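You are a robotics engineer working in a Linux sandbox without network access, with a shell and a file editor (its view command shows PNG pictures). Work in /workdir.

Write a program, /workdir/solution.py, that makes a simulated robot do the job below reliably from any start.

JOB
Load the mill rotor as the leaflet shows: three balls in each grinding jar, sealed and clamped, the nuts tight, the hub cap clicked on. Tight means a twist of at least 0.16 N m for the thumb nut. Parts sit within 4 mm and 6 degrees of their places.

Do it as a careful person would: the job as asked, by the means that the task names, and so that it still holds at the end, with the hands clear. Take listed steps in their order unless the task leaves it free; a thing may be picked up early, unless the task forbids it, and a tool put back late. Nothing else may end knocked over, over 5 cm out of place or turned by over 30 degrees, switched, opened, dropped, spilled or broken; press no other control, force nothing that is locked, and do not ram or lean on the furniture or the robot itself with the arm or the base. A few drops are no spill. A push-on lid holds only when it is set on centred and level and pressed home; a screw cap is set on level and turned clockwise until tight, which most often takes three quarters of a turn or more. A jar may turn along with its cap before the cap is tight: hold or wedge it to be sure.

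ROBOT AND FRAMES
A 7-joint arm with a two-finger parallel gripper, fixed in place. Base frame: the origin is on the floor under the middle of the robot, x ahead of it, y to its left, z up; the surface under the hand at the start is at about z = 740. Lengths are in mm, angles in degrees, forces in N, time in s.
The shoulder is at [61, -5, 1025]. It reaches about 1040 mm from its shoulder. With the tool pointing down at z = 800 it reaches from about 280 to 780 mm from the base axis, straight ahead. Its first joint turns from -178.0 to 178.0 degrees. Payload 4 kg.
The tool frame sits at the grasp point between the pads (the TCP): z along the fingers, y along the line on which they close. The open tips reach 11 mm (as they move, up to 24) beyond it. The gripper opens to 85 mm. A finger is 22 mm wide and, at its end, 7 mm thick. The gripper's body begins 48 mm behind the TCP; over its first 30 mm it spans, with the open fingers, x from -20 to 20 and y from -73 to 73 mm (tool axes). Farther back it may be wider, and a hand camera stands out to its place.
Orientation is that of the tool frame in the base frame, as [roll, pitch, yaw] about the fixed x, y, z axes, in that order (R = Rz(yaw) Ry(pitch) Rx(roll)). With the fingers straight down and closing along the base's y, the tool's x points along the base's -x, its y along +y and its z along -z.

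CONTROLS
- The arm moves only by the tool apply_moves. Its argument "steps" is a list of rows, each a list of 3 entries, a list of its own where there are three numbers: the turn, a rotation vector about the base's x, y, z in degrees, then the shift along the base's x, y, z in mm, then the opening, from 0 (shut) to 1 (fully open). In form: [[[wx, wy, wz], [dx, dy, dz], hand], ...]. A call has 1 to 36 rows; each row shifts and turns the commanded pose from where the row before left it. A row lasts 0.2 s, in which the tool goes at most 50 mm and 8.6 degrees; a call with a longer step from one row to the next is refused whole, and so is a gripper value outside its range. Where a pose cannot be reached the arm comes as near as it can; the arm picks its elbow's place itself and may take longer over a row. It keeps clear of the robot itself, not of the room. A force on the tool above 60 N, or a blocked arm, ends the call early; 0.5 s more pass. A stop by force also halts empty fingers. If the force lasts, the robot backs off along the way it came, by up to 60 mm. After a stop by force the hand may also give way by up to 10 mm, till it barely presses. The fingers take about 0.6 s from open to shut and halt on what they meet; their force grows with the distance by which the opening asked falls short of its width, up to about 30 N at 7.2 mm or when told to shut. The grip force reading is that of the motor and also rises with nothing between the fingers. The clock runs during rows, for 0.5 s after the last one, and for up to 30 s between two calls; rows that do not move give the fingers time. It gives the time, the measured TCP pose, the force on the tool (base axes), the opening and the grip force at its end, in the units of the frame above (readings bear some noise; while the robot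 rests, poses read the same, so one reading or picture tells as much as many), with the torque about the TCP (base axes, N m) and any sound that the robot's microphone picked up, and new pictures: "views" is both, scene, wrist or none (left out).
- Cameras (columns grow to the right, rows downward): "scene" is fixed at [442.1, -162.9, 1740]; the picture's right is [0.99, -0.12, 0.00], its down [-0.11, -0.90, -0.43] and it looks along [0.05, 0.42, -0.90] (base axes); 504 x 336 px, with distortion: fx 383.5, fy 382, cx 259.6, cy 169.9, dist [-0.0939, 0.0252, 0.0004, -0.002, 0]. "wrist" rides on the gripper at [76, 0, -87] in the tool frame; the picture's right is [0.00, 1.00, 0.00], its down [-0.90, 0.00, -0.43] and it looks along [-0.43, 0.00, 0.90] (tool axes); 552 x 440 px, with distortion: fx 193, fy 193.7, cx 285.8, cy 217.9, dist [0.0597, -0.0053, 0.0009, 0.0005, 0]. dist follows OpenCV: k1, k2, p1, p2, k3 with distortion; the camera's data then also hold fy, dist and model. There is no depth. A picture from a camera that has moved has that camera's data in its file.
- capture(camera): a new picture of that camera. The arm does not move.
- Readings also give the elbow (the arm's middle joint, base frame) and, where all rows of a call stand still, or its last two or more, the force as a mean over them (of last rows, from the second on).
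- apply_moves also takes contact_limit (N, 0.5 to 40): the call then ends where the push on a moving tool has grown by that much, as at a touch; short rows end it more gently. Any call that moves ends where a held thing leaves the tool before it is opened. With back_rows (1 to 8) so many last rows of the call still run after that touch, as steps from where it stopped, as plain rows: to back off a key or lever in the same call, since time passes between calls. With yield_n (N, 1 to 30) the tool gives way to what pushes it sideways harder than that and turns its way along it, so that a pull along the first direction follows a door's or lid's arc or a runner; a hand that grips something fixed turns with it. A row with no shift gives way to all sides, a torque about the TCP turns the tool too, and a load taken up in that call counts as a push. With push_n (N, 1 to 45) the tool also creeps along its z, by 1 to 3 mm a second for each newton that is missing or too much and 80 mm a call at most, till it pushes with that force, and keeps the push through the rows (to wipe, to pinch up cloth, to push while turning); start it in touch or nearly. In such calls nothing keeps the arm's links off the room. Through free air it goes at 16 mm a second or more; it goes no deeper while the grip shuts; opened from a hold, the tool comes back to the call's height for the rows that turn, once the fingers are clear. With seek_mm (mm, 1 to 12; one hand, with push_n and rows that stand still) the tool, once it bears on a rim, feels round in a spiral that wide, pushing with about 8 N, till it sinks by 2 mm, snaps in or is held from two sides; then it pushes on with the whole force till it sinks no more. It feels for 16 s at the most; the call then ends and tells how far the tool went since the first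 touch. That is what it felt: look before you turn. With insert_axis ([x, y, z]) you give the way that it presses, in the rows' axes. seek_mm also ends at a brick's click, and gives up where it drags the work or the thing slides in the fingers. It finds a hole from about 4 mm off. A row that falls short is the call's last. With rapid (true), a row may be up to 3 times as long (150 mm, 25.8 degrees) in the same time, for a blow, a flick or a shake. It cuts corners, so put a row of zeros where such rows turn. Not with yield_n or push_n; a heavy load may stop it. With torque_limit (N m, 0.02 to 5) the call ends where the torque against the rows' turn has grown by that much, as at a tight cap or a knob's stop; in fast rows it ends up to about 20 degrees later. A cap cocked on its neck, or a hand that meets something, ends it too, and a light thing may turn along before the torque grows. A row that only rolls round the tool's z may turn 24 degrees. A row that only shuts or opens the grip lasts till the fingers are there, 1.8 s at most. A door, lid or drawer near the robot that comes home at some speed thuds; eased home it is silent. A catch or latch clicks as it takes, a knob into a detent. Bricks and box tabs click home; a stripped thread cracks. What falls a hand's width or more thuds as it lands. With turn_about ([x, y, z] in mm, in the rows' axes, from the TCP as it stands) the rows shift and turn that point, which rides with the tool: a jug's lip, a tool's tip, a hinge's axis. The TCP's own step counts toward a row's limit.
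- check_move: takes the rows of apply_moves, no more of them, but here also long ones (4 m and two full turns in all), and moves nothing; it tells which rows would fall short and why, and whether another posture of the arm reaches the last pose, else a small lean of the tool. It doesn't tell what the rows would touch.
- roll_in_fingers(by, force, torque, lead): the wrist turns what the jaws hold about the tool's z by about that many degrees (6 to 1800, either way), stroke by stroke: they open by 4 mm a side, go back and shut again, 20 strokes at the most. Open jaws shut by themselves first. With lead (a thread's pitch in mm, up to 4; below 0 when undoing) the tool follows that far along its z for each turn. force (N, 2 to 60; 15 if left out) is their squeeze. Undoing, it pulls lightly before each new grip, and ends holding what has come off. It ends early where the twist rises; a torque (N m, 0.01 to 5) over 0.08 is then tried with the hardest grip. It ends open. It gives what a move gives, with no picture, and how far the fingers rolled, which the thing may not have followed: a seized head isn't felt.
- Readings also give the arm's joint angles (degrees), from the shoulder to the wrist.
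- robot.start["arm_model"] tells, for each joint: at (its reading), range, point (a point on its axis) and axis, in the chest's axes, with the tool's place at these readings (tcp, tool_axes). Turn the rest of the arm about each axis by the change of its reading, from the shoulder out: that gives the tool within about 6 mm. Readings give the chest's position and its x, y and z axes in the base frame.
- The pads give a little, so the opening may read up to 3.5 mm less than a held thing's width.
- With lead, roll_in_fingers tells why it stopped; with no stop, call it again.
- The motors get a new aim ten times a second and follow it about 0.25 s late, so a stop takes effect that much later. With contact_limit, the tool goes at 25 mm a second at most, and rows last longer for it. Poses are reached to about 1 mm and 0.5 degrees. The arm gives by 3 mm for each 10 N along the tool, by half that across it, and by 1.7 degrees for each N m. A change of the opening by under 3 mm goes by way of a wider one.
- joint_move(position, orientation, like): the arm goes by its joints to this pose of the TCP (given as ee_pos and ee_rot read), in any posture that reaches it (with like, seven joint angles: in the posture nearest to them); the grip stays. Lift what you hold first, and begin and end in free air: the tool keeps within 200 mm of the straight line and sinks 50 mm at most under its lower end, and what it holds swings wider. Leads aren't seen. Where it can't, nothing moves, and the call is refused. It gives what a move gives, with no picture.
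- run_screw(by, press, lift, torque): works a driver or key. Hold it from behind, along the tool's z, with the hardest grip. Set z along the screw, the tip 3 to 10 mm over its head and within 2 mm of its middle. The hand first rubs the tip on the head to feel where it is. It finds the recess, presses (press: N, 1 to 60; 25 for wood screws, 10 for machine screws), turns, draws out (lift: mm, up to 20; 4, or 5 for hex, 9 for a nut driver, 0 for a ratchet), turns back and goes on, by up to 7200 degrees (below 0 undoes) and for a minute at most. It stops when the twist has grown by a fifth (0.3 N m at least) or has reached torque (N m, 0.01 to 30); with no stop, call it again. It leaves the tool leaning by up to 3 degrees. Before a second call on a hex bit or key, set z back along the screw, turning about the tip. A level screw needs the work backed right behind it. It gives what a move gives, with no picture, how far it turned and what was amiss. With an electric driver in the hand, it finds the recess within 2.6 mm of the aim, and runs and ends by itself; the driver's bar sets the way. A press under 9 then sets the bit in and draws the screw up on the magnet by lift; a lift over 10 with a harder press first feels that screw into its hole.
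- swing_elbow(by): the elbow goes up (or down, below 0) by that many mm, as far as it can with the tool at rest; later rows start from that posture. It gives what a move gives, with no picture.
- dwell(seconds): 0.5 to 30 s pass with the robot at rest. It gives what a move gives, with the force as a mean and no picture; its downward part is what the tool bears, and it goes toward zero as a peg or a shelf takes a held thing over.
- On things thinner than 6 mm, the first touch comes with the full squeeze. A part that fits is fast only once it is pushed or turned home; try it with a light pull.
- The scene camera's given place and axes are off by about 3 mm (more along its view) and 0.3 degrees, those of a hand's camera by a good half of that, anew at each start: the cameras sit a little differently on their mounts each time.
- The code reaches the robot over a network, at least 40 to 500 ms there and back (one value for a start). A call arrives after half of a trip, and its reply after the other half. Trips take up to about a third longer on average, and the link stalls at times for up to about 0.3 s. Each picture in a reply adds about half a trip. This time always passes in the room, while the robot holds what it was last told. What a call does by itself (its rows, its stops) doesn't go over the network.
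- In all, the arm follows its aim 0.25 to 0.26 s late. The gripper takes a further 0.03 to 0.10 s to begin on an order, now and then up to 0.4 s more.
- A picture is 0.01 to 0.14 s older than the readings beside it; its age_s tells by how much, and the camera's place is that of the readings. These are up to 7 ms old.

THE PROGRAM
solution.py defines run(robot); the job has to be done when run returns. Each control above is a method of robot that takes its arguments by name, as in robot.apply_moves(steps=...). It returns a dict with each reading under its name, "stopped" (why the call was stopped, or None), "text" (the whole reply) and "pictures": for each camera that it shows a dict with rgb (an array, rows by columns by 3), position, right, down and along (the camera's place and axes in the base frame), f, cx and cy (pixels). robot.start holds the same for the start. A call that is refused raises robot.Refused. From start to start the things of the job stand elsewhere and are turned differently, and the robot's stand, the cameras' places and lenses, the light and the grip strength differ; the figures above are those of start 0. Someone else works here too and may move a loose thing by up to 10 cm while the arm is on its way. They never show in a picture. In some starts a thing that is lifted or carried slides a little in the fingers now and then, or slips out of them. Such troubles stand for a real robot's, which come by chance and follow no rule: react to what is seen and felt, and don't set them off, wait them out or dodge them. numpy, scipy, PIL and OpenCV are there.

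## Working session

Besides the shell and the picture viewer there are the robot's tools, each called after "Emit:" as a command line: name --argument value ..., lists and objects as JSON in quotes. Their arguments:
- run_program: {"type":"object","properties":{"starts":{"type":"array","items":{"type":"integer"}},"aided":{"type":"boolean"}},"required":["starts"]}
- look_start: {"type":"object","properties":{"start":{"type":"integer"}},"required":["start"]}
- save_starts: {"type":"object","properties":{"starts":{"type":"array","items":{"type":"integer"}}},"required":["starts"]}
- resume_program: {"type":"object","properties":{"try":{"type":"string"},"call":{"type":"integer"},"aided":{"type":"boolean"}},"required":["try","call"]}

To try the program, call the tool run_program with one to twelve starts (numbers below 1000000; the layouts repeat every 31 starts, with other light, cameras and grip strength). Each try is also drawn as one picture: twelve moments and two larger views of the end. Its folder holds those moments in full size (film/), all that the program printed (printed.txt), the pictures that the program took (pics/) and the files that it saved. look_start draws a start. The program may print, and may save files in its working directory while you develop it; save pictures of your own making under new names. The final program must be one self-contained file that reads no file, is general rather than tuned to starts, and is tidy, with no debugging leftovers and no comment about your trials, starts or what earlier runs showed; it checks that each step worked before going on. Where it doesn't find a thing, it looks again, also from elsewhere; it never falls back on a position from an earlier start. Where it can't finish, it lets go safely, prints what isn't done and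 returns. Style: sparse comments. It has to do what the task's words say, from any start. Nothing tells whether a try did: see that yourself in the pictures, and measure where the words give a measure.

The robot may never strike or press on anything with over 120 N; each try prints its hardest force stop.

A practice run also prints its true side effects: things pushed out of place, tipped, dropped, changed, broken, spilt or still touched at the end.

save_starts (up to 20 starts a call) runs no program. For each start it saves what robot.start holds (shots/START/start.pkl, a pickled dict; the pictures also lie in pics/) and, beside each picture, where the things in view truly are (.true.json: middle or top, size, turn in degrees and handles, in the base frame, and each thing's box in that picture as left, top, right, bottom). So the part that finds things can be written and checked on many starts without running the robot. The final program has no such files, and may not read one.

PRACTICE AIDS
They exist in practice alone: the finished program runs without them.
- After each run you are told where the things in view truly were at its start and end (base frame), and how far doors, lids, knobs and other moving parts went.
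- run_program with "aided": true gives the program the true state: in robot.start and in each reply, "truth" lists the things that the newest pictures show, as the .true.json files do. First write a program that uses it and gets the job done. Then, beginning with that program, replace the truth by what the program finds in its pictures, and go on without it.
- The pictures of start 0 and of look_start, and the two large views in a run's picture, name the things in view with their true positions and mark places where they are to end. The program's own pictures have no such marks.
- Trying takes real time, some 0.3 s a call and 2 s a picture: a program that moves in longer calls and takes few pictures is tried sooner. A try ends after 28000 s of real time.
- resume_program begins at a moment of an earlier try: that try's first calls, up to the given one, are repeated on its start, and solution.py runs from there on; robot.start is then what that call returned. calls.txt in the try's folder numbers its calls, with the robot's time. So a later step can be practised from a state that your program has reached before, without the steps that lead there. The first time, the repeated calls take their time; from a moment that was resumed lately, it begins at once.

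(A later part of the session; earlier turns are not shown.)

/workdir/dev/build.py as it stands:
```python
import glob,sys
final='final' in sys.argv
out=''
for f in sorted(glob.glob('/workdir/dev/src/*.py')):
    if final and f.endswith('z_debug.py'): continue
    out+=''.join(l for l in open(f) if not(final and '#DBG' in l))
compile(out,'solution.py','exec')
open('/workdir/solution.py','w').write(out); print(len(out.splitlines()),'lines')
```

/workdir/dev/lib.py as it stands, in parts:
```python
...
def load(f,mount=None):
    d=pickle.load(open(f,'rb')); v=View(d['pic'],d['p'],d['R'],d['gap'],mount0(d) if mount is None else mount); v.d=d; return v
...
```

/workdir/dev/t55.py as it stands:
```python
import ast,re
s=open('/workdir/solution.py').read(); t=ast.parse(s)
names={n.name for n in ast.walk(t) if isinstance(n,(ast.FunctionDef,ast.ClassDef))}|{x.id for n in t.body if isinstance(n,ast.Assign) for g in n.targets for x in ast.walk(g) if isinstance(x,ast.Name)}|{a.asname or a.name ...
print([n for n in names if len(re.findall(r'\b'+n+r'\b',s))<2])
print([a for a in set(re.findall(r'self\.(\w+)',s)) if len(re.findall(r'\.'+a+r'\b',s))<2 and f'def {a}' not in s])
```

```bash
cd /workdir/dev; cat st.py | tail -20; cat sm.sh; grep -h "hover seal" ../runs/036*/log.txt | cut -c1-160; echo; grep -h "hover seal" ../runs/030*/log.txt | cut -c1-160
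```

```text
S=collections.defaultdict(list); V=collections.defaultdict(list); H=collections.defaultdict(list); HV=collections.defaultdict(list)
num=lambda s:[float(x) for x in re.findall(r'-?\d+\.?\d*(?:e-?\d+)?',s.replace('float64','').replace('float32',''))]
for f in sorted(sum([glob.glob(f'/workdir/runs/{p}*/log.txt') for p in sys.argv[1:]],[])):
    L=open(f).read().split('\n'); run=f.split('/')[-2]
    for i,l in enumerate(L):
        if m:=re.match(r'insert (.*?) \[(.*?)\]',l):
            S[m[1]].append(num(m[2]))
            for n in L[i+1:i+3]:
                if n.startswith('seek'): print(run,m[1],num(m[2]),n[:70])
        if m:=re.match(r'nut touch True \[(.*?)\]',l): S['nut'].append(num(m[1]))
        if m:=re.match(r'verify (.*?) (\[.*)',l): V[m[1]].append(num(m[2]))
        if m:=re.match(r'held (.*?) (\[.*?)(TRUE.*)?$',l): H[m[1]].append(num(m[2])[4:8])
        if m:=re.match(r'hover (.*?) (\[.*)',l): HV[m[1]].append(num(m[2])[-1] if len(num(m[2]))>3 else 0)
for k,v in S.items():
    v=np.array(v); print('insert',k,len(v),'lat rms/max',np.sqrt((v[:,:2]**2).sum(1).mean()).round(2),np.hypot(*v[:,:2].T).max().round(2),'z',np.percentile(v[:,2],[0,10,50,90,100]))
for k,v in V.items():
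    v=np.array(v); print('verify',k,len(v),'off',np.sort(np.linalg.norm(v[:,:3],axis=1))[-4:],'z',v[:,2].min(),v[:,2].max(),'share',np.sort(v[:,-1])[:5])
for k,v in H.items():
    v=np.array(v); print('held',k,len(v),'x',np.sort(abs(v[:,0]))[-3:],'tilt',np.sort(abs(v[:,2]))[-3:],'share',np.sort(v[:,-1])[:4])
for k,v in HV.items(): print('hover',k,np.sort(v)[:6])
#!/bin/bash
# usage: sm.sh run pattern
sed 's/np.float64//g; s/np.float32//g; s/array//g; s/  */ /g' /workdir/runs/$1/log.txt | grep -E "$2" | cut -c1-${3:-150}
hover seal ring [318.24 293.2  756.  ] [(array([ 0.06,  0.16, -0.  ]), 0.91)] 0.91 0.48 0.45
hover seal ring [376.84 235.56 756.  ] [(array([-0.24, -0.04,  0.  ]), 0.94)] 0.9 0.48 0.36
hover seal ring [377.37 368.56 756.  ] [(array([ 0.21, -0.48, -0.  ]), 0.8)] 0.77 0.44 0.39
hover seal ring [431.9  305.81 756.  ] [(array([-0.85, -0.09, -0.  ]), 0.78)] 0.7 0.43 0.4
hover seal ring [364.39 227.21 756.  ] [(array([-0.02,  0.08, -0.  ]), 0.78)] 0.77 0.47 0.34
hover seal ring [435.04 184.96 756.  ] [(array([-0.06,  0.17,  0.  ]), 0.81)] 0.81 0.46 0.43
hover seal ring [304.95 300.8  756.  ] [(array([-0.49, -0.34,  0.  ]), 0.69)] 0.69 0.46 0.43
hover seal ring [249.27 361.22 756.  ] [(array([-0.12, -0.39, -0.  ]), 0.76)] 0.75 0.49 0.42
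hover seal ring [385.23 355.55 756.  ] [(array([-0.33, -0.08,  0.  ]), 0.7)] 0.67 0.42 0.41
hover seal ring [335.93 421.69 756.  ] [(array([-0.4 ,  0.02, -0.  ]), 0.7)] 0.69 0.45 0.44
hover seal ring [601.61  56.71 756.  ] [(array([ 0.46,  0.25, -0.  ]), 0.67)] 0.64 0.47 0.45
hover seal ring [660.98 114.48 748.  ] [(array([-1.24,  0.57,  8.  ]), 0.73)] 0.4 0.38 0.38
hover seal ring [358.82 192.55 756.  ] [(array([ 0.29, -0.14, -0.  ]), 0.92)] 0.89 0.46 0.34
hover seal ring [299.26 248.77 756.  ] [(array([-0.14, -0.1 , -0.  ]), 0.93)] 0.93 0.49 0.46
hover seal ring [445.79 263.74 756.  ] [(array([-0.15, -0.4 ,  0.  ]), 0.82)] 0.82 0.46 0.36
hover seal ring [384.45 318.15 756.  ] [(array([-0.09, -0.04, -0.  ]), 0.86)] 0.86 0.47 0.33
hover seal ring [330.64 332.07 756.  ] [(array([ 0.38, -0.11, -0.  ]), 0.81)] 0.78 0.42 0.38
hover seal ring [399.66 287.24 756.  ] [(array([ 0.16, -0.05,  0.  ]), 0.8)] 0.79 0.41 0.39
hover seal ring [379.61 306.32 756.  ] [(array([ 0.03, -0.37,  0.  ]), 0.81)] 0.8 0.44 0.35
hover seal ring [437.55 248.36 756.  ] [(array([ 0.16, -0.3 , -0.  ]), 0.88)] 0.86 0.42 0.27

hover seal ring [213.95 306.62 756.  ] [(array([ 0.12,  0.17, -0.  ]), 0.86)] 0.86 0.5 0.47
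hover seal ring [273.24 249.48 756.  ] [(array([-0.06,  0.09, -0.  ]), 0.82)] 0.81 0.51 0.37
hover seal ring [368.9 423.9 740. ] [(array([ 0.16, -0.21, -0.  ]), 0.76)]
hover seal ring [408.5 241.  756. ] [(array([ 0.11, -0.19,  0.  ]), 0.87)] 0.86 0.44 0.39
hover seal ring [332.17 272.97 756.  ] [(array([ 0.86, -0.62, -0.  ]), 0.83)] 0.81 0.44 0.43
hover seal ring [380.42 214.55 756.  ] [(array([ 0.12, -0.34,  0.  ]), 0.94)] 0.93 0.49 0.47
hover seal ring [326.82 276.64 756.  ] [(array([-0.02, -0.1 , -0.  ]), 0.95)] 0.94 0.49 0.49
hover seal ring [416.91 166.76 756.  ] [(array([ 0.19, -0.21, -0.  ]), 0.81)] 0.81 0.43 0.43
hover seal ring [472.66 106.23 756.  ] [(array([ 0.22, -0.34, -0.  ]), 0.8)] 0.75 0.44 0.42
hover seal ring [374.   186.83 756.  ] [(array([ 0.04, -0.05, -0.  ]), 0.93)] 0.92 0.51 0.36
hover seal ring [315.61 244.54 756.  ] [(array([ 0.33, -0.24, -0.  ]), 0.88)] 0.88 0.47 0.42
hover seal ring [377.41 269.13 756.  ] [(array([-0.09, -0.15,  0.  ]), 0.88)] 0.84 0.46 0.41
hover seal ring [322.96 330.35 756.  ] [(array([-0.25, -0.37, -0.  ]), 0.86)] 0.86 0.46 0.4
hover seal ring [438.17 318.89 756.  ] [(array([-0.18, -0.14,  0.  ]), 0.91)] 0.89 0.45 0.42
hover seal ring [379.8 377.1 756. ] [(array([ 0.57, -0.22, -0.  ]), 0.88)] 0.87 0.43 0.42
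hover seal ring [371.6  287.16 756.  ] [(array([ 0.52, -0.35, -0.  ]), 0.72)] 0.71 0.51 0.38
hover seal ring [431.56 229.77 756.  ] [(array([-0.51,  0.03, -0.  ]), 0.69)] 0.67 0.45 0.4
hover seal ring [387.26 428.22 756.  ] [(array([ 0.05,  0.3 , -0.  ]), 0.75)] 0.7 0.48 0.35
hover seal ring [369.4  348.08 756.  ] [(array([-0.29,  0.5 , -0.  ]), 0.81)] 0.8 0.43 0.34
hover seal ring [276.88 331.5  756.  ] [(array([0.21, 0.17, 0.  ]), 0.85)] 0.85 0.42 0.35
hover seal ring [218.77 389.43 756.  ] [(array([ 0.16,  0.02, -0.  ]), 0.86)] 0.85 0.44 0.36
hover seal ring [437.68 115.89 756.  ] [(array([ 0.25, -0.3 ,  0.  ]), 0.85)] 0.83 0.42 0.36
hover seal ring [389.09 182.12 756.  ] [(array([ 0.27, -0.19, -0.  ]), 0.79)] 0.79 0.5 0.39
hover seal ring [359.45 244.45 756.  ] [(array([ 0.  ,  0.19, -0.  ]), 0.92)] 0.89 0.47 0.4
hover seal ring [305.2  306.29 756.  ] [(array([ 0.03,  0.22, -0.  ]), 0.88)] 0.86 0.48 0.37
```

```bash
cd /workdir/dev; cp -r src src_v7; python3 build.py final; python3 t55.py; grep -n "DBG\|log(\|dump(\|open(\|truth" ../solution.py; cp ../solution.py final_v7.py
```

```text
1902 lines
[]
[]
318:        log = np.log(self.rgb + 6) - (np.zeros(3) if table is None else table).astype(np.float32)
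735:    log = np.log(np.vstack([sample(v.rgb, v.project(points))[v.sees(points)] for v in views]) + 6)
```

Emit:
run_program --starts '[72,73,74,75,76,77,78,79,80,81]'

```text
start 72: the program ran to its end; ended at 1109 s after 485 calls; force stops 0; side effects: none; picture: runs/037_start72/film.png
truly, at the start (base frame, mm): mill rotor middle [641.0, 290.0, 798.0], turned -47.0 degrees; grinding jar middle [535.0, 419.0, 767.0], turned -166.0 degrees; grinding ball middle [396.0, 195.0, 748.0], turned 171.0 degrees; grinding ball middle [588.0, 74.0, 748.0], turned 171.0 degrees; grinding ball middle [268.0, 312.0, 748.0], turned -23.0 degrees; seal ring middle [327.0, 354.0, 758.0], turned 45.0 degrees; grinding jar lid middle [489.0, 354.0, 751.0], turned 45.0 degrees; clamp bar middle [753.0, 216.0, 746.0], turned -46.0 degrees; grinding jar middle [514.0, 537.0, 767.0], turned 34.0 degrees; grinding ball middle [518.0, 190.0, 756.0], turned 45.0 degrees; grinding ball middle [493.0, 142.0, 754.0], turned 63.0 degrees; grinding ball middle [467.0, 278.0, 748.0], turned 18.0 degrees; seal ring middle [385.0, 297.0, 758.0], turned 45.0 degrees; grinding jar lid middle [393.0, 409.0, 751.0], turned 2.0 degrees; clamp bar middle [817.0, 168.0, 746.0], turned -17.0 degrees; hub cap middle [610.0, 22.0, 749.0], turned -51.0 degrees
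truly, at the end (base frame, mm): mill rotor middle [641.0, 290.0, 798.0], turned -47.0 degrees; grinding jar middle [602.0, 332.0, 791.0], turned -166.0 degrees; seal ring middle [603.0, 333.0, 810.0], turned 44.0 degrees; grinding jar lid middle [603.0, 333.0, 824.0], turned 47.0 degrees; clamp bar middle [602.0, 332.0, 841.0], turned -47.0 degrees; grinding jar middle [681.0, 248.0, 791.0], turned 33.0 degrees; seal ring middle [681.0, 248.0, 810.0], turned 46.0 degrees; grinding jar lid middle [682.0, 249.0, 824.0], turned 3.0 degrees; clamp bar middle [681.0, 248.0, 841.0], turned -47.0 degrees; hub cap middle [641.0, 290.0, 789.0], turned -51.0 degrees; thumb nut middle [633.0, 362.0, 856.0], turned -101.0 degrees; thumb nut middle [712.0, 277.0, 856.0], turned -66.0 degrees; thumb nut middle [649.0, 218.0, 856.0], turned 170.0 degrees; thumb nut middle [570.0, 303.0, 856.0], turned -42.0 degrees; leaflet middle [806.0, 432.0, 873.0], turned -46.0 degrees; ball rest middle [507.0, 158.0, 744.0], turned -45.0 degrees
Trying again: stopped in row 9: the held thing left the tool; the commanded pose is now the measured one
The rotor is loaded.

start 73: the program ran to its end; ended at 2101 s after 748 calls; force stops 0; side effects: bm nut1 on the floor; picture: runs/037_start73/film.png
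truly, at the start (base frame, mm): mill rotor middle [678.0, 174.0, 798.0], turned -136.0 degrees; grinding jar middle [598.0, 340.0, 767.0], turned 111.0 degrees; grinding ball middle [553.0, 86.0, 756.0], turned 168.0 degrees; grinding ball middle [656.0, 2.0, 748.0], turned -147.0 degrees; grinding ball middle [419.0, 86.0, 748.0], turned -159.0 degrees; seal ring middle [372.0, 236.0, 758.0], turned 53.0 degrees; grinding jar lid middle [511.0, 234.0, 751.0], turned 46.0 degrees; clamp bar middle [818.0, 86.0, 746.0], turned -20.0 degrees; grinding jar middle [571.0, 454.0, 767.0], turned -102.0 degrees; grinding ball middle [495.0, 146.0, 748.0], turned -62.0 degrees; grinding ball middle [631.0, -107.0, 748.0], turned -162.0 degrees; grinding ball middle [543.0, -35.0, 748.0], turned -76.0 degrees; seal ring middle [438.0, 187.0, 758.0], turned 53.0 degrees; grinding jar lid middle [457.0, 320.0, 751.0], turned -157.0 degrees; clamp bar middle [819.0, -32.0, 746.0], turned -40.0 degrees; hub cap middle [620.0, -24.0, 749.0], turned 30.0 degrees
truly, at the end (base frame, mm): mill rotor middle [678.0, 174.0, 798.0], turned -136.0 degrees; grinding jar middle [637.0, 134.0, 791.0], turned 106.0 degrees; seal ring middle [637.0, 134.0, 810.0], turned 25.0 degrees; grinding jar lid middle [637.0, 133.0, 824.0], turned 46.0 degrees; clamp bar middle [637.0, 133.0, 841.0], turned 44.0 degrees; grinding jar middle [719.0, 214.0, 791.0], turned -121.0 degrees; grinding jar lid middle [719.0, 213.0, 824.0], turned -158.0 degrees; clamp bar middle [719.0, 214.0, 841.0], turned 44.0 degrees; hub cap middle [678.0, 174.0, 789.0], turned 28.0 degrees; thumb nut middle [666.0, 102.0, 856.0], turned -134.0 degrees; thumb nut middle [36.0, -438.0, 14.0], turned 23.0 degrees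; thumb nut middle [690.0, 245.0, 856.0], turned -65.0 degrees; thumb nut middle [606.0, 164.0, 856.0], turned 119.0 degrees; seal rest middle [410.0, 218.0, 750.0], turned -40.0 degrees; ball rest middle [552.0, 54.0, 744.0], turned -46.0 degrees
Trying again: stopped in row 9: the held thing left the tool; the commanded pose is now the measured one
Trying again: the fallen thumb nut is not where it was seen
Trying again: the fallen thumb nut is not where it was seen
Trying again: the fingers did not close on the thumb nut
Trying again: the fingers did not close on the thumb nut
Trying again: the fingers did not close on the thumb nut
Trying again: there is no way to take the thumb nut
Trying again: there is no way to take the thumb nut
Trying again: there is no way to take the thumb nut
Trying again: there is no way to take the thumb nut
Trying again: the fingers did not close on the thumb nut
Trying again: the fingers did not close on the thumb nut
Trying again: the fingers did not close on the thumb nut
Trying again: there is no way to take the thumb nut
Not done: thumb nut

start 74: the program ran to its end; ended at 1277 s after 529 calls; force stops 0; side effects: none; picture: runs/037_start74/film.png
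truly, at the start (base frame, mm): mill rotor middle [699.0, 206.0, 798.0], turned -45.0 degrees; grinding jar middle [631.0, 385.0, 767.0], turned -148.0 degrees; grinding ball middle [585.0, 458.0, 748.0], turned -96.0 degrees; grinding ball middle [652.0, -18.0, 748.0], turned -120.0 degrees; grinding ball middle [850.0, 103.0, 748.0], turned -129.0 degrees; seal ring middle [419.0, 270.0, 758.0], turned 29.0 degrees; grinding jar lid middle [578.0, 294.0, 751.0], turned 37.0 degrees; clamp bar middle [793.0, 104.0, 746.0], turned 137.0 degrees; grinding jar middle [552.0, 412.0, 767.0], turned -139.0 degrees; grinding ball middle [430.0, 366.0, 748.0], turned 160.0 degrees; grinding ball middle [663.0, 43.0, 748.0], turned -74.0 degrees; grinding ball middle [534.0, 159.0, 756.0], turned -160.0 degrees; seal ring middle [459.0, 199.0, 758.0], turned 29.0 degrees; grinding jar lid middle [499.0, 329.0, 751.0], turned -159.0 degrees; clamp bar middle [974.0, 85.0, 746.0], turned -139.0 degrees; hub cap middle [827.0, -2.0, 749.0], turned -143.0 degrees
truly, at the end (base frame, mm): mill rotor middle [699.0, 206.0, 798.0], turned -45.0 degrees; grinding jar middle [740.0, 166.0, 791.0], turned -144.0 degrees; seal ring middle [740.0, 167.0, 810.0], turned 31.0 degrees; grinding jar lid middle [658.0, 247.0, 824.0], turned 35.0 degrees; clamp bar middle [740.0, 165.0, 841.0], turned 135.0 degrees; grinding jar middle [658.0, 248.0, 791.0], turned -141.0 degrees; seal ring middle [657.0, 247.0, 810.0], turned 30.0 degrees; grinding jar lid middle [740.0, 167.0, 824.0], turned -158.0 degrees; clamp bar middle [659.0, 247.0, 841.0], turned -45.0 degrees; hub cap middle [699.0, 206.0, 789.0], turned -146.0 degrees; thumb nut middle [770.0, 195.0, 856.0], turned -43.0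 degrees; thumb nut middle [709.0, 135.0, 856.0], turned 175.0 degrees; thumb nut middle [627.0, 217.0, 856.0], turned -6.0 degrees; thumb nut middle [688.0, 278.0, 856.0], turned 146.0 degrees; leaflet middle [871.0, 379.0, 873.0], turned -45.0 degrees; ball rest middle [565.0, 100.0, 744.0], turned -52.0 degrees
Trying again: stopped in row 10: the held thing left the tool; the commanded pose is now the measured one
Trying again: stopped in row 7: the held thing left the tool; the commanded pose is now the measured one
The rotor is loaded.

start 75: the program ran to its end; ended at 1101 s after 460 calls; force stops 0; side effects: none; picture: runs/037_start75/film.png
truly, at the start (base frame, mm): mill rotor middle [517.0, 232.0, 798.0], turned -42.0 degrees; grinding jar middle [438.0, 388.0, 767.0], turned 76.0 degrees; grinding ball middle [301.0, 130.0, 748.0], turned 180.0 degrees; grinding ball middle [317.0, 204.0, 748.0], turned 90.0 degrees; grinding ball middle [437.0, 108.0, 756.0], turned 125.0 degrees; seal ring middle [214.0, 307.0, 758.0], turned 46.0 degrees; grinding jar lid middle [364.0, 322.0, 751.0], turned -166.0 degrees; clamp bar middle [653.0, 162.0, 746.0], turned -49.0 degrees; grinding jar middle [412.0, 521.0, 767.0], turned -179.0 degrees; grinding ball middle [665.0, 59.0, 748.0], turned 39.0 degrees; grinding ball middle [374.0, 432.0, 748.0], turned -167.0 degrees; grinding ball middle [286.0, 172.0, 748.0], turned 102.0 degrees; seal ring middle [273.0, 250.0, 758.0], turned 46.0 degrees; grinding jar lid middle [277.0, 378.0, 751.0], turned 133.0 degrees; clamp bar middle [746.0, 109.0, 746.0], turned -41.0 degrees; hub cap middle [536.0, 40.0, 749.0], turned -175.0 degrees
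truly, at the end (base frame, mm): mill rotor middle [517.0, 232.0, 798.0], turned -43.0 degrees; grinding jar middle [560.0, 192.0, 791.0], turned 66.0 degrees; seal ring middle [560.0, 192.0, 810.0], turned 43.0 degrees; grinding jar lid middle [560.0, 192.0, 824.0], turned -168.0 degrees; clamp bar middle [561.0, 193.0, 841.0], turned -43.0 degrees; grinding jar middle [474.0, 270.0, 791.0], turned -176.0 degrees; seal ring middle [475.0, 271.0, 810.0], turned 44.0 degrees; grinding jar lid middle [474.0, 270.0, 824.0], turned 130.0 degrees; clamp bar middle [475.0, 272.0, 841.0], turned -42.0 degrees; hub cap middle [517.0, 232.0, 789.0], turned -174.0 degrees; thumb nut middle [531.0, 161.0, 856.0], turned -18.0 degrees; thumb nut middle [589.0, 224.0, 856.0], turned -166.0 degrees; thumb nut middle [445.0, 240.0, 856.0], turned 176.0 degrees; thumb nut middle [503.0, 303.0, 856.0], turned 72.0 degrees; leaflet middle [686.0, 397.0, 873.0], turned -42.0 degrees; ball rest middle [412.0, 100.0, 744.0], turned -45.0 degrees
Trying again: stopped in row 18: the held thing left the tool; the commanded pose is now the measured one
The rotor is loaded.

start 76: the program ran to its end; ended at 1107 s after 429 calls; force stops 0; side effects: none; picture: runs/037_start76/film.png
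truly, at the start (base frame, mm): mill rotor middle [679.0, 191.0, 798.0], turned -43.0 degrees; grinding jar middle [606.0, 340.0, 767.0], turned -124.0 degrees; grinding ball middle [491.0, 133.0, 748.0], turned -123.0 degrees; grinding ball middle [437.0, 55.0, 748.0], turned 32.0 degrees; grinding ball middle [346.0, 182.0, 748.0], turned -48.0 degrees; seal ring middle [380.0, 235.0, 758.0], turned 45.0 degrees; grinding jar lid middle [475.0, 256.0, 751.0], turned 45.0 degrees; clamp bar middle [790.0, 84.0, 746.0], turned 121.0 degrees; grinding jar middle [556.0, 437.0, 767.0], turned -166.0 degrees; grinding ball middle [640.0, -1.0, 748.0], turned 162.0 degrees; grinding ball middle [631.0, -124.0, 748.0], turned 98.0 degrees; grinding ball middle [436.0, 290.0, 748.0], turned 42.0 degrees; seal ring middle [438.0, 177.0, 758.0], turned 45.0 degrees; grinding jar lid middle [503.0, 347.0, 751.0], turned 37.0 degrees; clamp bar middle [945.0, 21.0, 746.0], turned 30.0 degrees; hub cap middle [517.0, -20.0, 749.0], turned -39.0 degrees
truly, at the end (base frame, mm): mill rotor middle [679.0, 191.0, 798.0], turned -43.0 degrees; grinding jar middle [722.0, 151.0, 791.0], turned -148.0 degrees; seal ring middle [722.0, 151.0, 810.0], turned 47.0 degrees; grinding jar lid middle [638.0, 231.0, 824.0], turned 45.0 degrees; clamp bar middle [721.0, 152.0, 841.0], turned 137.0 degrees; grinding jar middle [637.0, 230.0, 791.0], turned -145.0 degrees; seal ring middle [638.0, 230.0, 810.0], turned 44.0 degrees; grinding jar lid middle [722.0, 151.0, 824.0], turned 36.0 degrees; clamp bar middle [636.0, 230.0, 841.0], turned 137.0 degrees; hub cap middle [679.0, 191.0, 789.0], turned -39.0 degrees; thumb nut middle [750.0, 183.0, 856.0], turned 33.0 degrees; thumb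 nut middle [692.0, 120.0, 856.0], turned 49.0 degrees; thumb nut middle [607.0, 199.0, 856.0], turned -171.0 degrees; thumb nut middle [665.0, 262.0, 856.0], turned 160.0 degrees; leaflet middle [836.0, 343.0, 873.0], turned -45.0 degrees; ball rest middle [543.0, 51.0, 744.0], turned -45.0 degrees
The rotor is loaded.

start 77: the program ran to its end; ended at 1016 s after 439 calls; force stops 0; side effects: none; picture: runs/037_start77/film.png
truly, at the start (base frame, mm): mill rotor middle [632.0, 215.0, 798.0], turned -46.0 degrees; grinding jar middle [562.0, 394.0, 767.0], turned 162.0 degrees; grinding ball middle [535.0, 113.0, 756.0], turned 177.0 degrees; grinding ball middle [593.0, 42.0, 756.0], turned 74.0 degrees; seal ring middle [333.0, 273.0, 758.0], turned 67.0 degrees; grinding jar lid middle [478.0, 299.0, 751.0], turned 40.0 degrees; clamp bar middle [771.0, 136.0, 746.0], turned -46.0 degrees; grinding jar middle [449.0, 467.0, 767.0], turned 95.0 degrees; grinding ball middle [488.0, 20.0, 748.0], turned -74.0 degrees; grinding ball middle [427.0, 119.0, 748.0], turned -13.0 degrees; grinding ball middle [444.0, 42.0, 748.0], turned 143.0 degrees; seal ring middle [408.0, 241.0, 758.0], turned 67.0 degrees; grinding jar lid middle [417.0, 368.0, 751.0], turned 50.0 degrees; clamp bar middle [787.0, 70.0, 746.0], turned 129.0 degrees; hub cap middle [590.0, -69.0, 749.0], turned 29.0 degrees; thumb nut middle [653.0, -47.0, 748.0], turned 147.0 degrees
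truly, at the end (base frame, mm): mill rotor middle [632.0, 215.0, 798.0], turned -46.0 degrees; grinding jar middle [673.0, 174.0, 791.0], turned 154.0 degrees; seal ring middle [592.0, 256.0, 810.0], turned 68.0 degrees; grinding jar lid middle [673.0, 174.0, 824.0], turned 40.0 degrees; clamp bar middle [593.0, 257.0, 841.0], turned -46.0 degrees; grinding jar middle [593.0, 257.0, 791.0], turned 70.0 degrees; seal ring middle [673.0, 174.0, 810.0], turned 68.0 degrees; grinding jar lid middle [593.0, 256.0, 824.0], turned 25.0 degrees; clamp bar middle [672.0, 172.0, 841.0], turned 134.0 degrees; hub cap middle [632.0, 215.0, 789.0], turned 28.0 degrees; thumb nut middle [561.0, 227.0, 856.0], turned -167.0 degrees; thumb nut middle [641.0, 144.0, 856.0], turned 87.0 degrees; thumb nut middle [703.0, 203.0, 856.0], turned -162.0 degrees; thumb nut middle [623.0, 287.0, 856.0], turned 128.0 degrees; leaflet middle [800.0, 379.0, 873.0], turned -45.0 degrees; ball rest middle [538.0, 79.0, 744.0], turned -46.0 degrees
The rotor is loaded.

start 78: the program ran to its end; ended at 1236 s after 527 calls; force stops 0; side effects: none; picture: runs/037_start78/film.png
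truly, at the start (base frame, mm): mill rotor middle [558.0, 215.0, 798.0], turned -48.0 degrees; grinding jar middle [458.0, 343.0, 767.0], turned 45.0 degrees; grinding ball middle [465.0, 459.0, 748.0], turned 26.0 degrees; grinding ball middle [390.0, 109.0, 754.0], turned 69.0 degrees; grinding ball middle [477.0, 42.0, 756.0], turned -47.0 degrees; seal ring middle [287.0, 229.0, 758.0], turned 31.0 degrees; grinding jar lid middle [379.0, 282.0, 751.0], turned 43.0 degrees; clamp bar middle [702.0, 130.0, 746.0], turned 120.0 degrees; grinding jar middle [403.0, 396.0, 767.0], turned 43.0 degrees; grinding ball middle [639.0, -39.0, 748.0], turned 149.0 degrees; grinding ball middle [523.0, 410.0, 748.0], turned 148.0 degrees; grinding ball middle [536.0, 34.0, 748.0], turned -81.0 degrees; seal ring middle [329.0, 159.0, 758.0], turned 31.0 degrees; grinding jar lid middle [326.0, 358.0, 751.0], turned 34.0 degrees; clamp bar middle [747.0, 85.0, 746.0], turned -48.0 degrees; hub cap middle [566.0, -121.0, 749.0], turned -148.0 degrees
truly, at the end (base frame, mm): mill rotor middle [559.0, 215.0, 798.0], turned -48.0 degrees; grinding jar middle [598.0, 172.0, 791.0], turned 55.0 degrees; seal ring middle [597.0, 173.0, 810.0], turned 22.0 degrees; grinding jar lid middle [520.0, 258.0, 824.0], turned 41.0 degrees; clamp bar middle [597.0, 172.0, 841.0], turned 132.0 degrees; grinding jar middle [520.0, 258.0, 791.0], turned 51.0 degrees; seal ring middle [519.0, 257.0, 810.0], turned 29.0 degrees; grinding jar lid middle [597.0, 173.0, 824.0], turned 34.0 degrees; clamp bar middle [520.0, 257.0, 841.0], turned 132.0 degrees; hub cap middle [559.0, 215.0, 789.0], turned -146.0 degrees; thumb nut middle [488.0, 230.0, 856.0], turned -44.0 degrees; thumb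 nut middle [629.0, 200.0, 856.0], turned -26.0 degrees; thumb nut middle [565.0, 143.0, 856.0], turned -85.0 degrees; thumb nut middle [552.0, 287.0, 856.0], turned 145.0 degrees; leaflet middle [730.0, 379.0, 873.0], turned -45.0 degrees; ball rest middle [436.0, 93.0, 744.0], turned -45.0 degrees
Trying again: stopped in row 7: the held thing left the tool; the commanded pose is now the measured one
Trying again: the thumb nut has shifted in the fingers
Trying again: stopped in row 8: the held thing left the tool; the commanded pose is now the measured one
Trying again: stopped in row 12: the held thing left the tool; the commanded pose is now the measured one
The rotor is loaded.

start 79: the program ran to its end; ended at 1177 s after 431 calls; force stops 0; side effects: none; picture: runs/037_start79/film.png
truly, at the start (base frame, mm): mill rotor middle [663.0, 100.0, 798.0], turned -45.0 degrees; grinding jar middle [594.0, 248.0, 767.0], turned -98.0 degrees; grinding ball middle [700.0, -144.0, 748.0], turned 51.0 degrees; grinding ball middle [454.0, 247.0, 748.0], turned 126.0 degrees; grinding ball middle [513.0, -56.0, 754.0], turned -47.0 degrees; seal ring middle [377.0, 152.0, 758.0], turned 36.0 degrees; grinding jar lid middle [517.0, 194.0, 751.0], turned 92.0 degrees; clamp bar middle [789.0, -7.0, 746.0], turned -55.0 degrees; grinding jar middle [565.0, 380.0, 767.0], turned 60.0 degrees; grinding ball middle [378.0, 40.0, 748.0], turned -76.0 degrees; grinding ball middle [700.0, -37.0, 748.0], turned -25.0 degrees; grinding ball middle [505.0, 70.0, 748.0], turned -76.0 degrees; seal ring middle [424.0, 85.0, 758.0], turned 36.0 degrees; grinding jar lid middle [492.0, 288.0, 751.0], turned 41.0 degrees; clamp bar middle [843.0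, -33.0, 746.0], turned -56.0 degrees; hub cap middle [590.0, -130.0, 749.0], turned -118.0 degrees
truly, at the end (base frame, mm): mill rotor middle [663.0, 100.0, 798.0], turned -45.0 degrees; grinding jar middle [705.0, 60.0, 791.0], turned -93.0 degrees; seal ring middle [622.0, 140.0, 810.0], turned 34.0 degrees; grinding jar lid middle [623.0, 141.0, 824.0], turned 93.0 degrees; clamp bar middle [705.0, 60.0, 841.0], turned -46.0 degrees; grinding jar middle [623.0, 141.0, 791.0], turned 27.0 degrees; seal ring middle [705.0, 59.0, 810.0], turned 37.0 degrees; grinding jar lid middle [706.0, 60.0, 824.0], turned 42.0 degrees; clamp bar middle [623.0, 142.0, 841.0], turned -45.0 degrees; hub cap middle [663.0, 100.0, 789.0], turned -118.0 degrees; thumb nut middle [674.0, 29.0, 856.0], turned 160.0 degrees; thumb nut middle [735.0, 90.0, 856.0], turned 82.0 degrees; thumb nut middle [592.0, 111.0, 856.0], turned -160.0 degrees; thumb nut middle [653.0, 172.0, 856.0], turned -108.0 degrees; leaflet middle [832.0, 261.0, 873.0], turned -45.0 degrees; ball rest middle [527.0, -41.0, 744.0], turned -45.0 degrees
Trying again: the fingers did not close on the thumb nut
The rotor is loaded.

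start 80: the program ran to its end; ended at 1146 s after 435 calls; force stops 0; side effects: none; picture: runs/037_start80/film.png
truly, at the start (base frame, mm): mill rotor middle [628.0, 277.0, 798.0], turned -45.0 degrees; grinding jar middle [557.0, 414.0, 767.0], turned -43.0 degrees; grinding ball middle [272.0, 280.0, 748.0], turned -42.0 degrees; grinding ball middle [594.0, 113.0, 748.0], turned -107.0 degrees; grinding ball middle [430.0, 174.0, 756.0], turned -126.0 degrees; seal ring middle [318.0, 330.0, 758.0], turned 41.0 degrees; grinding jar lid middle [460.0, 348.0, 751.0], turned 16.0 degrees; clamp bar middle [692.0, 141.0, 746.0], turned 141.0 degrees; grinding jar middle [477.0, 499.0, 767.0], turned 72.0 degrees; grinding ball middle [492.0, 136.0, 756.0], turned -25.0 degrees; grinding ball middle [622.0, 71.0, 748.0], turned -143.0 degrees; grinding ball middle [638.0, 39.0, 748.0], turned -133.0 degrees; seal ring middle [372.0, 268.0, 758.0], turned 41.0 degrees; grinding jar lid middle [535.0, 570.0, 751.0], turned -172.0 degrees; clamp bar middle [811.0, 107.0, 746.0], turned -49.0 degrees; hub cap middle [613.0, -23.0, 749.0], turned -112.0 degrees
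truly, at the end (base frame, mm): mill rotor middle [628.0, 277.0, 798.0], turned -45.0 degrees; grinding jar middle [670.0, 236.0, 791.0], turned -18.0 degrees; seal ring middle [588.0, 318.0, 810.0], turned 40.0 degrees; grinding jar lid middle [671.0, 236.0, 824.0], turned 18.0 degrees; clamp bar middle [669.0, 236.0, 841.0], turned 135.0 degrees; grinding jar middle [587.0, 318.0, 791.0], turned 18.0 degrees; seal ring middle [670.0, 236.0, 810.0], turned 41.0 degrees; grinding jar lid middle [586.0, 318.0, 824.0], turned -172.0 degrees; clamp bar middle [586.0, 319.0, 841.0], turned -45.0 degrees; hub cap middle [628.0, 277.0, 789.0], turned -112.0 degrees; thumb nut middle [699.0, 266.0, 856.0], turned 143.0 degrees; thumb nut middle [638.0, 206.0, 856.0], turned 104.0 degrees; thumb nut middle [557.0, 288.0, 856.0], turned 108.0 degrees; thumb nut middle [617.0, 348.0, 856.0], turned 128.0 degrees; leaflet middle [797.0, 436.0, 873.0], turned -42.0 degrees; ball rest middle [491.0, 155.0, 744.0], turned -44.0 degrees
Trying again: the fingers do not get round the jar
The rotor is loaded.

start 81: the program ran to its end; ended at 1088 s after 424 calls; force stops 0; side effects: none; picture: runs/037_start81/film.png
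truly, at the start (base frame, mm): mill rotor middle [557.0, 277.0, 798.0], turned -45.0 degrees; grinding jar middle [485.0, 428.0, 767.0], turned 126.0 degrees; grinding ball middle [375.0, 113.0, 748.0], turned -114.0 degrees; seal ring middle [268.0, 311.0, 758.0], turned 50.0 degrees; grinding jar lid middle [366.0, 340.0, 751.0], turned 57.0 degrees; clamp bar middle [687.0, 172.0, 746.0], turned 118.0 degrees; grinding jar middle [438.0, 549.0, 767.0], turned 122.0 degrees; grinding ball middle [660.0, 55.0, 748.0], turned -48.0 degrees; grinding ball middle [495.0, 41.0, 748.0], turned 20.0 degrees; grinding ball middle [208.0, 335.0, 748.0], turned -120.0 degrees; seal ring middle [331.0, 258.0, 758.0], turned 50.0 degrees; grinding jar lid middle [339.0, 449.0, 751.0], turned 111.0 degrees; clamp bar middle [739.0, 110.0, 746.0], turned -34.0 degrees; hub cap middle [525.0, 104.0, 749.0], turned 165.0 degrees; thumb nut middle [553.0, 24.0, 748.0], turned -62.0 degrees; thumb nut middle [800.0, 190.0, 748.0], turned 76.0 degrees
truly, at the end (base frame, mm): mill rotor middle [557.0, 277.0, 798.0], turned -45.0 degrees; grinding jar middle [599.0, 236.0, 791.0], turned 155.0 degrees; seal ring middle [600.0, 236.0, 810.0], turned 53.0 degrees; grinding jar lid middle [517.0, 318.0, 824.0], turned 59.0 degrees; clamp bar middle [598.0, 236.0, 841.0], turned 135.0 degrees; grinding jar middle [517.0, 318.0, 791.0], turned 76.0 degrees; seal ring middle [518.0, 319.0, 810.0], turned 52.0 degrees; grinding jar lid middle [599.0, 235.0, 824.0], turned 112.0 degrees; clamp bar middle [516.0, 319.0, 841.0], turned -45.0 degrees; hub cap middle [557.0, 277.0, 789.0], turned 167.0 degrees; thumb nut middle [568.0, 206.0, 856.0], turned 64.0 degrees; thumb nut middle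 [547.0, 348.0, 856.0], turned -175.0 degrees; thumb nut middle [629.0, 266.0, 856.0], turned 115.0 degrees; thumb nut middle [486.0, 288.0, 856.0], turned -111.0 degrees; leaflet middle [730.0, 449.0, 873.0], turned -45.0 degrees; ball rest middle [437.0, 157.0, 744.0], turned -45.0 degrees
Trying again: there is no way to take the ball
The rotor is loaded.
```

View /workdir/runs/037_start73/film.png

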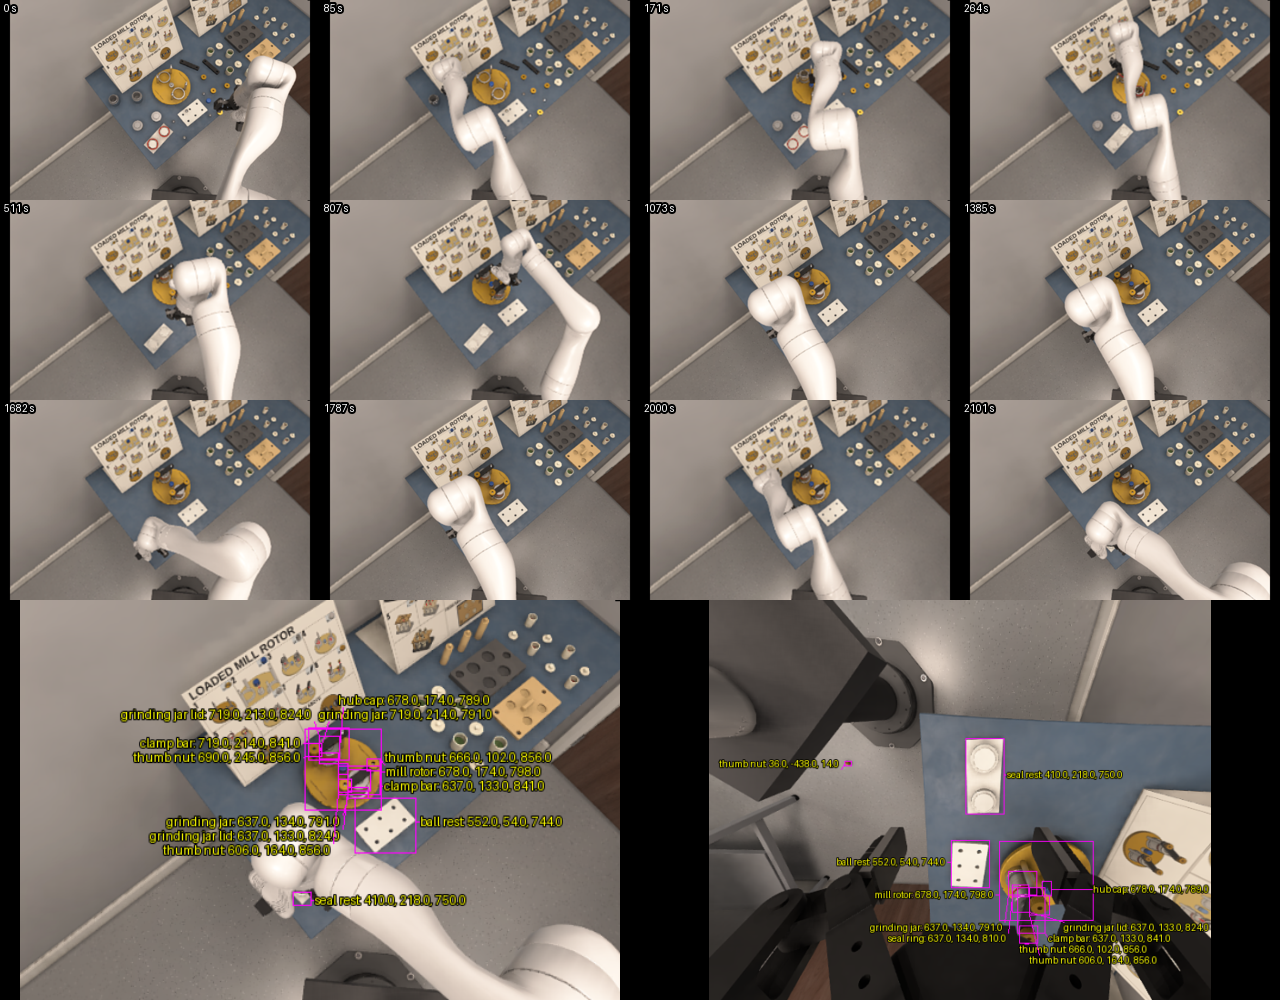

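```bash
cd /workdir/runs/037_start73; ls | head; ls pics | wc -l; grep -n -i "left the tool\|thud\|heard" calls.txt | cut -c1-260 | head -20; head -5 calls.txt | cut -c1-250
```

```text
calls.txt
film
film.png
pics
printed.txt
solution.py
586
1 1.2 s apply_moves
2 10.2 s joint_move
3 10.3 s capture
4 12.4 s apply_moves
5 14.0 s apply_moves
```

```bash
cd /workdir/runs/037_start73; cat printed.txt | head -20; ls pics | grep png | tr '\n' ' ' | cut -c1-1500; echo; cat pics/$(ls pics | grep json | sed -n 150p); echo; grep -n "capture" calls.txt | tr '\n' ';'
```

```text
Trying again: stopped in row 9: the held thing left the tool; the commanded pose is now the measured one
Trying again: the fallen thumb nut is not where it was seen
Trying again: the fallen thumb nut is not where it was seen
Trying again: the fingers did not close on the thumb nut
Trying again: the fingers did not close on the thumb nut
Trying again: the fingers did not close on the thumb nut
Trying again: there is no way to take the thumb nut
Trying again: there is no way to take the thumb nut
Trying again: there is no way to take the thumb nut
Trying again: there is no way to take the thumb nut
Trying again: the fingers did not close on the thumb nut
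Trying again: the fingers did not close on the thumb nut
Trying again: the fingers did not close on the thumb nut
Trying again: there is no way to take the thumb nut
Not done: thumb nut
000_scene.png 000_wrist.png 004_scene.png 006_wrist.png 007_wrist.png 009_wrist.png 012_wrist.png 013_wrist.png 015_wrist.png 016_wrist.png 017_wrist.png 019_wrist.png 020_wrist.png 028_wrist.png 035_wrist.png 036_wrist.png 045_wrist.png 053_wrist.png 054_wrist.png 063_wrist.png 072_wrist.png 073_wrist.png 080_wrist.png 087_wrist.png 094_wrist.png 100_wrist.png 107_wrist.png 114_wrist.png 115_wrist.png 121_wrist.png 127_wrist.png 134_wrist.png 139_wrist.png 146_wrist.png 152_wrist.png 153_wrist.png 159_wrist.png 166_wrist.png 168_wrist.png 173_wrist.png 180_wrist.png 181_wrist.png 189_wrist.png 196_wrist.png 198_wrist.png 205_wrist.png 211_wrist.png 212_wrist.png 217_wrist.png 224_wrist.png 225_wrist.png 236_wrist.png 243_wrist.png 247_wrist.png 248_wrist.png 255_wrist.png 305_wrist.png 309_wrist.png 315_wrist.png 321_scene.png 323_wrist.png 324_wrist.png 325_wrist.png 327_wrist.png 328_wrist.png 329_wrist.png 330_wrist.png 331_wrist.png 332_wrist.png 335_wrist.png 336_wrist.png 337_wrist.png 343_scene.png 345_wrist.png 346_wrist.png 347_wrist.png 349_wrist.png 350_wrist.png 351_wrist.png 352_wrist.png 353_wrist.png 354_wrist.png 355_wrist.png 356_wrist.png 358_wrist.png 359_wrist.png 360_wrist.png 362_wrist.png 369_wrist.png 422_wrist.png 425_wrist.png 430_wrist.png 480_wrist.png 481_wrist.png 482_wrist.png 483_wrist.png 489_scene.png 491_wrist.png 492_wrist.png 493_wrist.png 495_wrist.png 496_wrist.png 497_wrist.png 498_wrist.png 499_wrist.png 500_wrist.png 502_wrist.png 50

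{"position": [531.1, 335.2, 1050.0], "right": [0.5766, -0.8171, 0.0007], "down": [-0.8164, -0.5761, 0.041], "along": [-0.0331, -0.0243, -0.9991], "f": 193.0, "cx": 285.8, "cy": 217.9, "fy": 193.7, "dist": [0.0597, -0.0053, 0.0009, 0.0005, 0], "model": "radial", "age_s": 0.024}
3:3 10.3 s capture;278:278 537.7 s capture;299:299 616.1 s capture;437:437 986.9 s capture;463:463 1073.3 s capture;493:493 1184.8 s capture;523:523 1280.2 s capture;549:549 1385.5 s capture;575:575 1487.4 s capture;577:577 1489.4 s capture;603:603 1590.8 s capture;629:629 1691.2 s capture;659:659 1787.0 s capture;691:691 1899.5 s capture;721:721 2005.7 s capture;723:723 2007.7 s capture;
```

```bash
cd /workdir/runs/037_start73; python3 - <<'E'
import glob,json,cv2,numpy as np
fs=sorted(glob.glob('pics/*_wrist.png'))
low=[]
for f in fs:
    j=json.load(open(f[:-4]+'.json')); n=int(f[5:8])
    if n>=305 and j['position'][2]<990: low.append((n,f,j['position']))
for l in low: print(l[0],l[2],end=' | ')
ims=[]
for n,f,p in low:
    if n in (309,315) or n>482:
        im=cv2.imread(f); cv2.putText(im,str(n),(5,25),0,.8,(0,255,0),2); ims.append(cv2.resize(im,(414,330)))
print(len(ims)); ims=ims[:12]
while len(ims)%4: ims.append(ims[0]*0)
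cv2.imwrite('/workdir/v/a.png',np.vstack([np.hstack(ims[i:i+4]) for i in range(0,len(ims),4)]))
E
```

```text
309 [513.7, -26.4, 904.0] | 335 [374.8, 169.5, 897.8] | 336 [395.7, 259.8, 896.5] | 337 [303.1, 262.5, 897.3] | 362 [822.3, 26.6, 902.4] | 425 [672.7, -55.5, 901.1] | 481 [304.8, 263.2, 903.1] | 482 [397.1, 259.1, 903.3] | 483 [376.4, 168.3, 904.2] | 502 [377.9, 168.8, 904.4] | 504 [396.6, 259.0, 903.1] | 505 [304.2, 262.2, 904.7] | 535 [376.3, 173.7, 895.8] | 536 [395.9, 262.8, 895.4] | 537 [303.8, 266.4, 895.3] | 565 [380.6, 173.1, 904.9] | 567 [399.2, 261.6, 904.0] | 568 [308.0, 265.7, 905.2] | 597 [376.5, 179.7, 889.9] | 598 [394.3, 269.4, 887.7] | 599 [302.6, 271.6, 889.1] | 623 [459.9, 158.1, 888.1] | 625 [492.8, 244.3, 889.0] | 626 [403.4, 259.8, 888.0] | 652 [376.6, 178.6, 889.3] | 653 [396.2, 267.1, 889.6] | 655 [305.1, 271.1, 888.4] | 679 [381.3, 173.8, 903.9] | 680 [400.2, 263.4, 903.5] | 681 [309.2, 266.7, 903.5] | 706 [378.9, 175.9, 896.7] | 707 [398.5, 267.0, 897.5] | 708 [307.5, 269.0, 895.9] | 737 [378.7, 190.4, 896.3] | 738 [393.5, 280.3, 895.2] | 739 [300.8, 279.0, 896.2] | 770 [458.0, 160.4, 889.5] | 771 [490.7, 246.0, 889.8] | 772 [400.3, 262.1, 889.1] | 803 [380.7, 178.3, 903.4] | 804 [401.4, 267.3, 904.4] | 805 [309.0, 271.9, 904.5] | 35
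```

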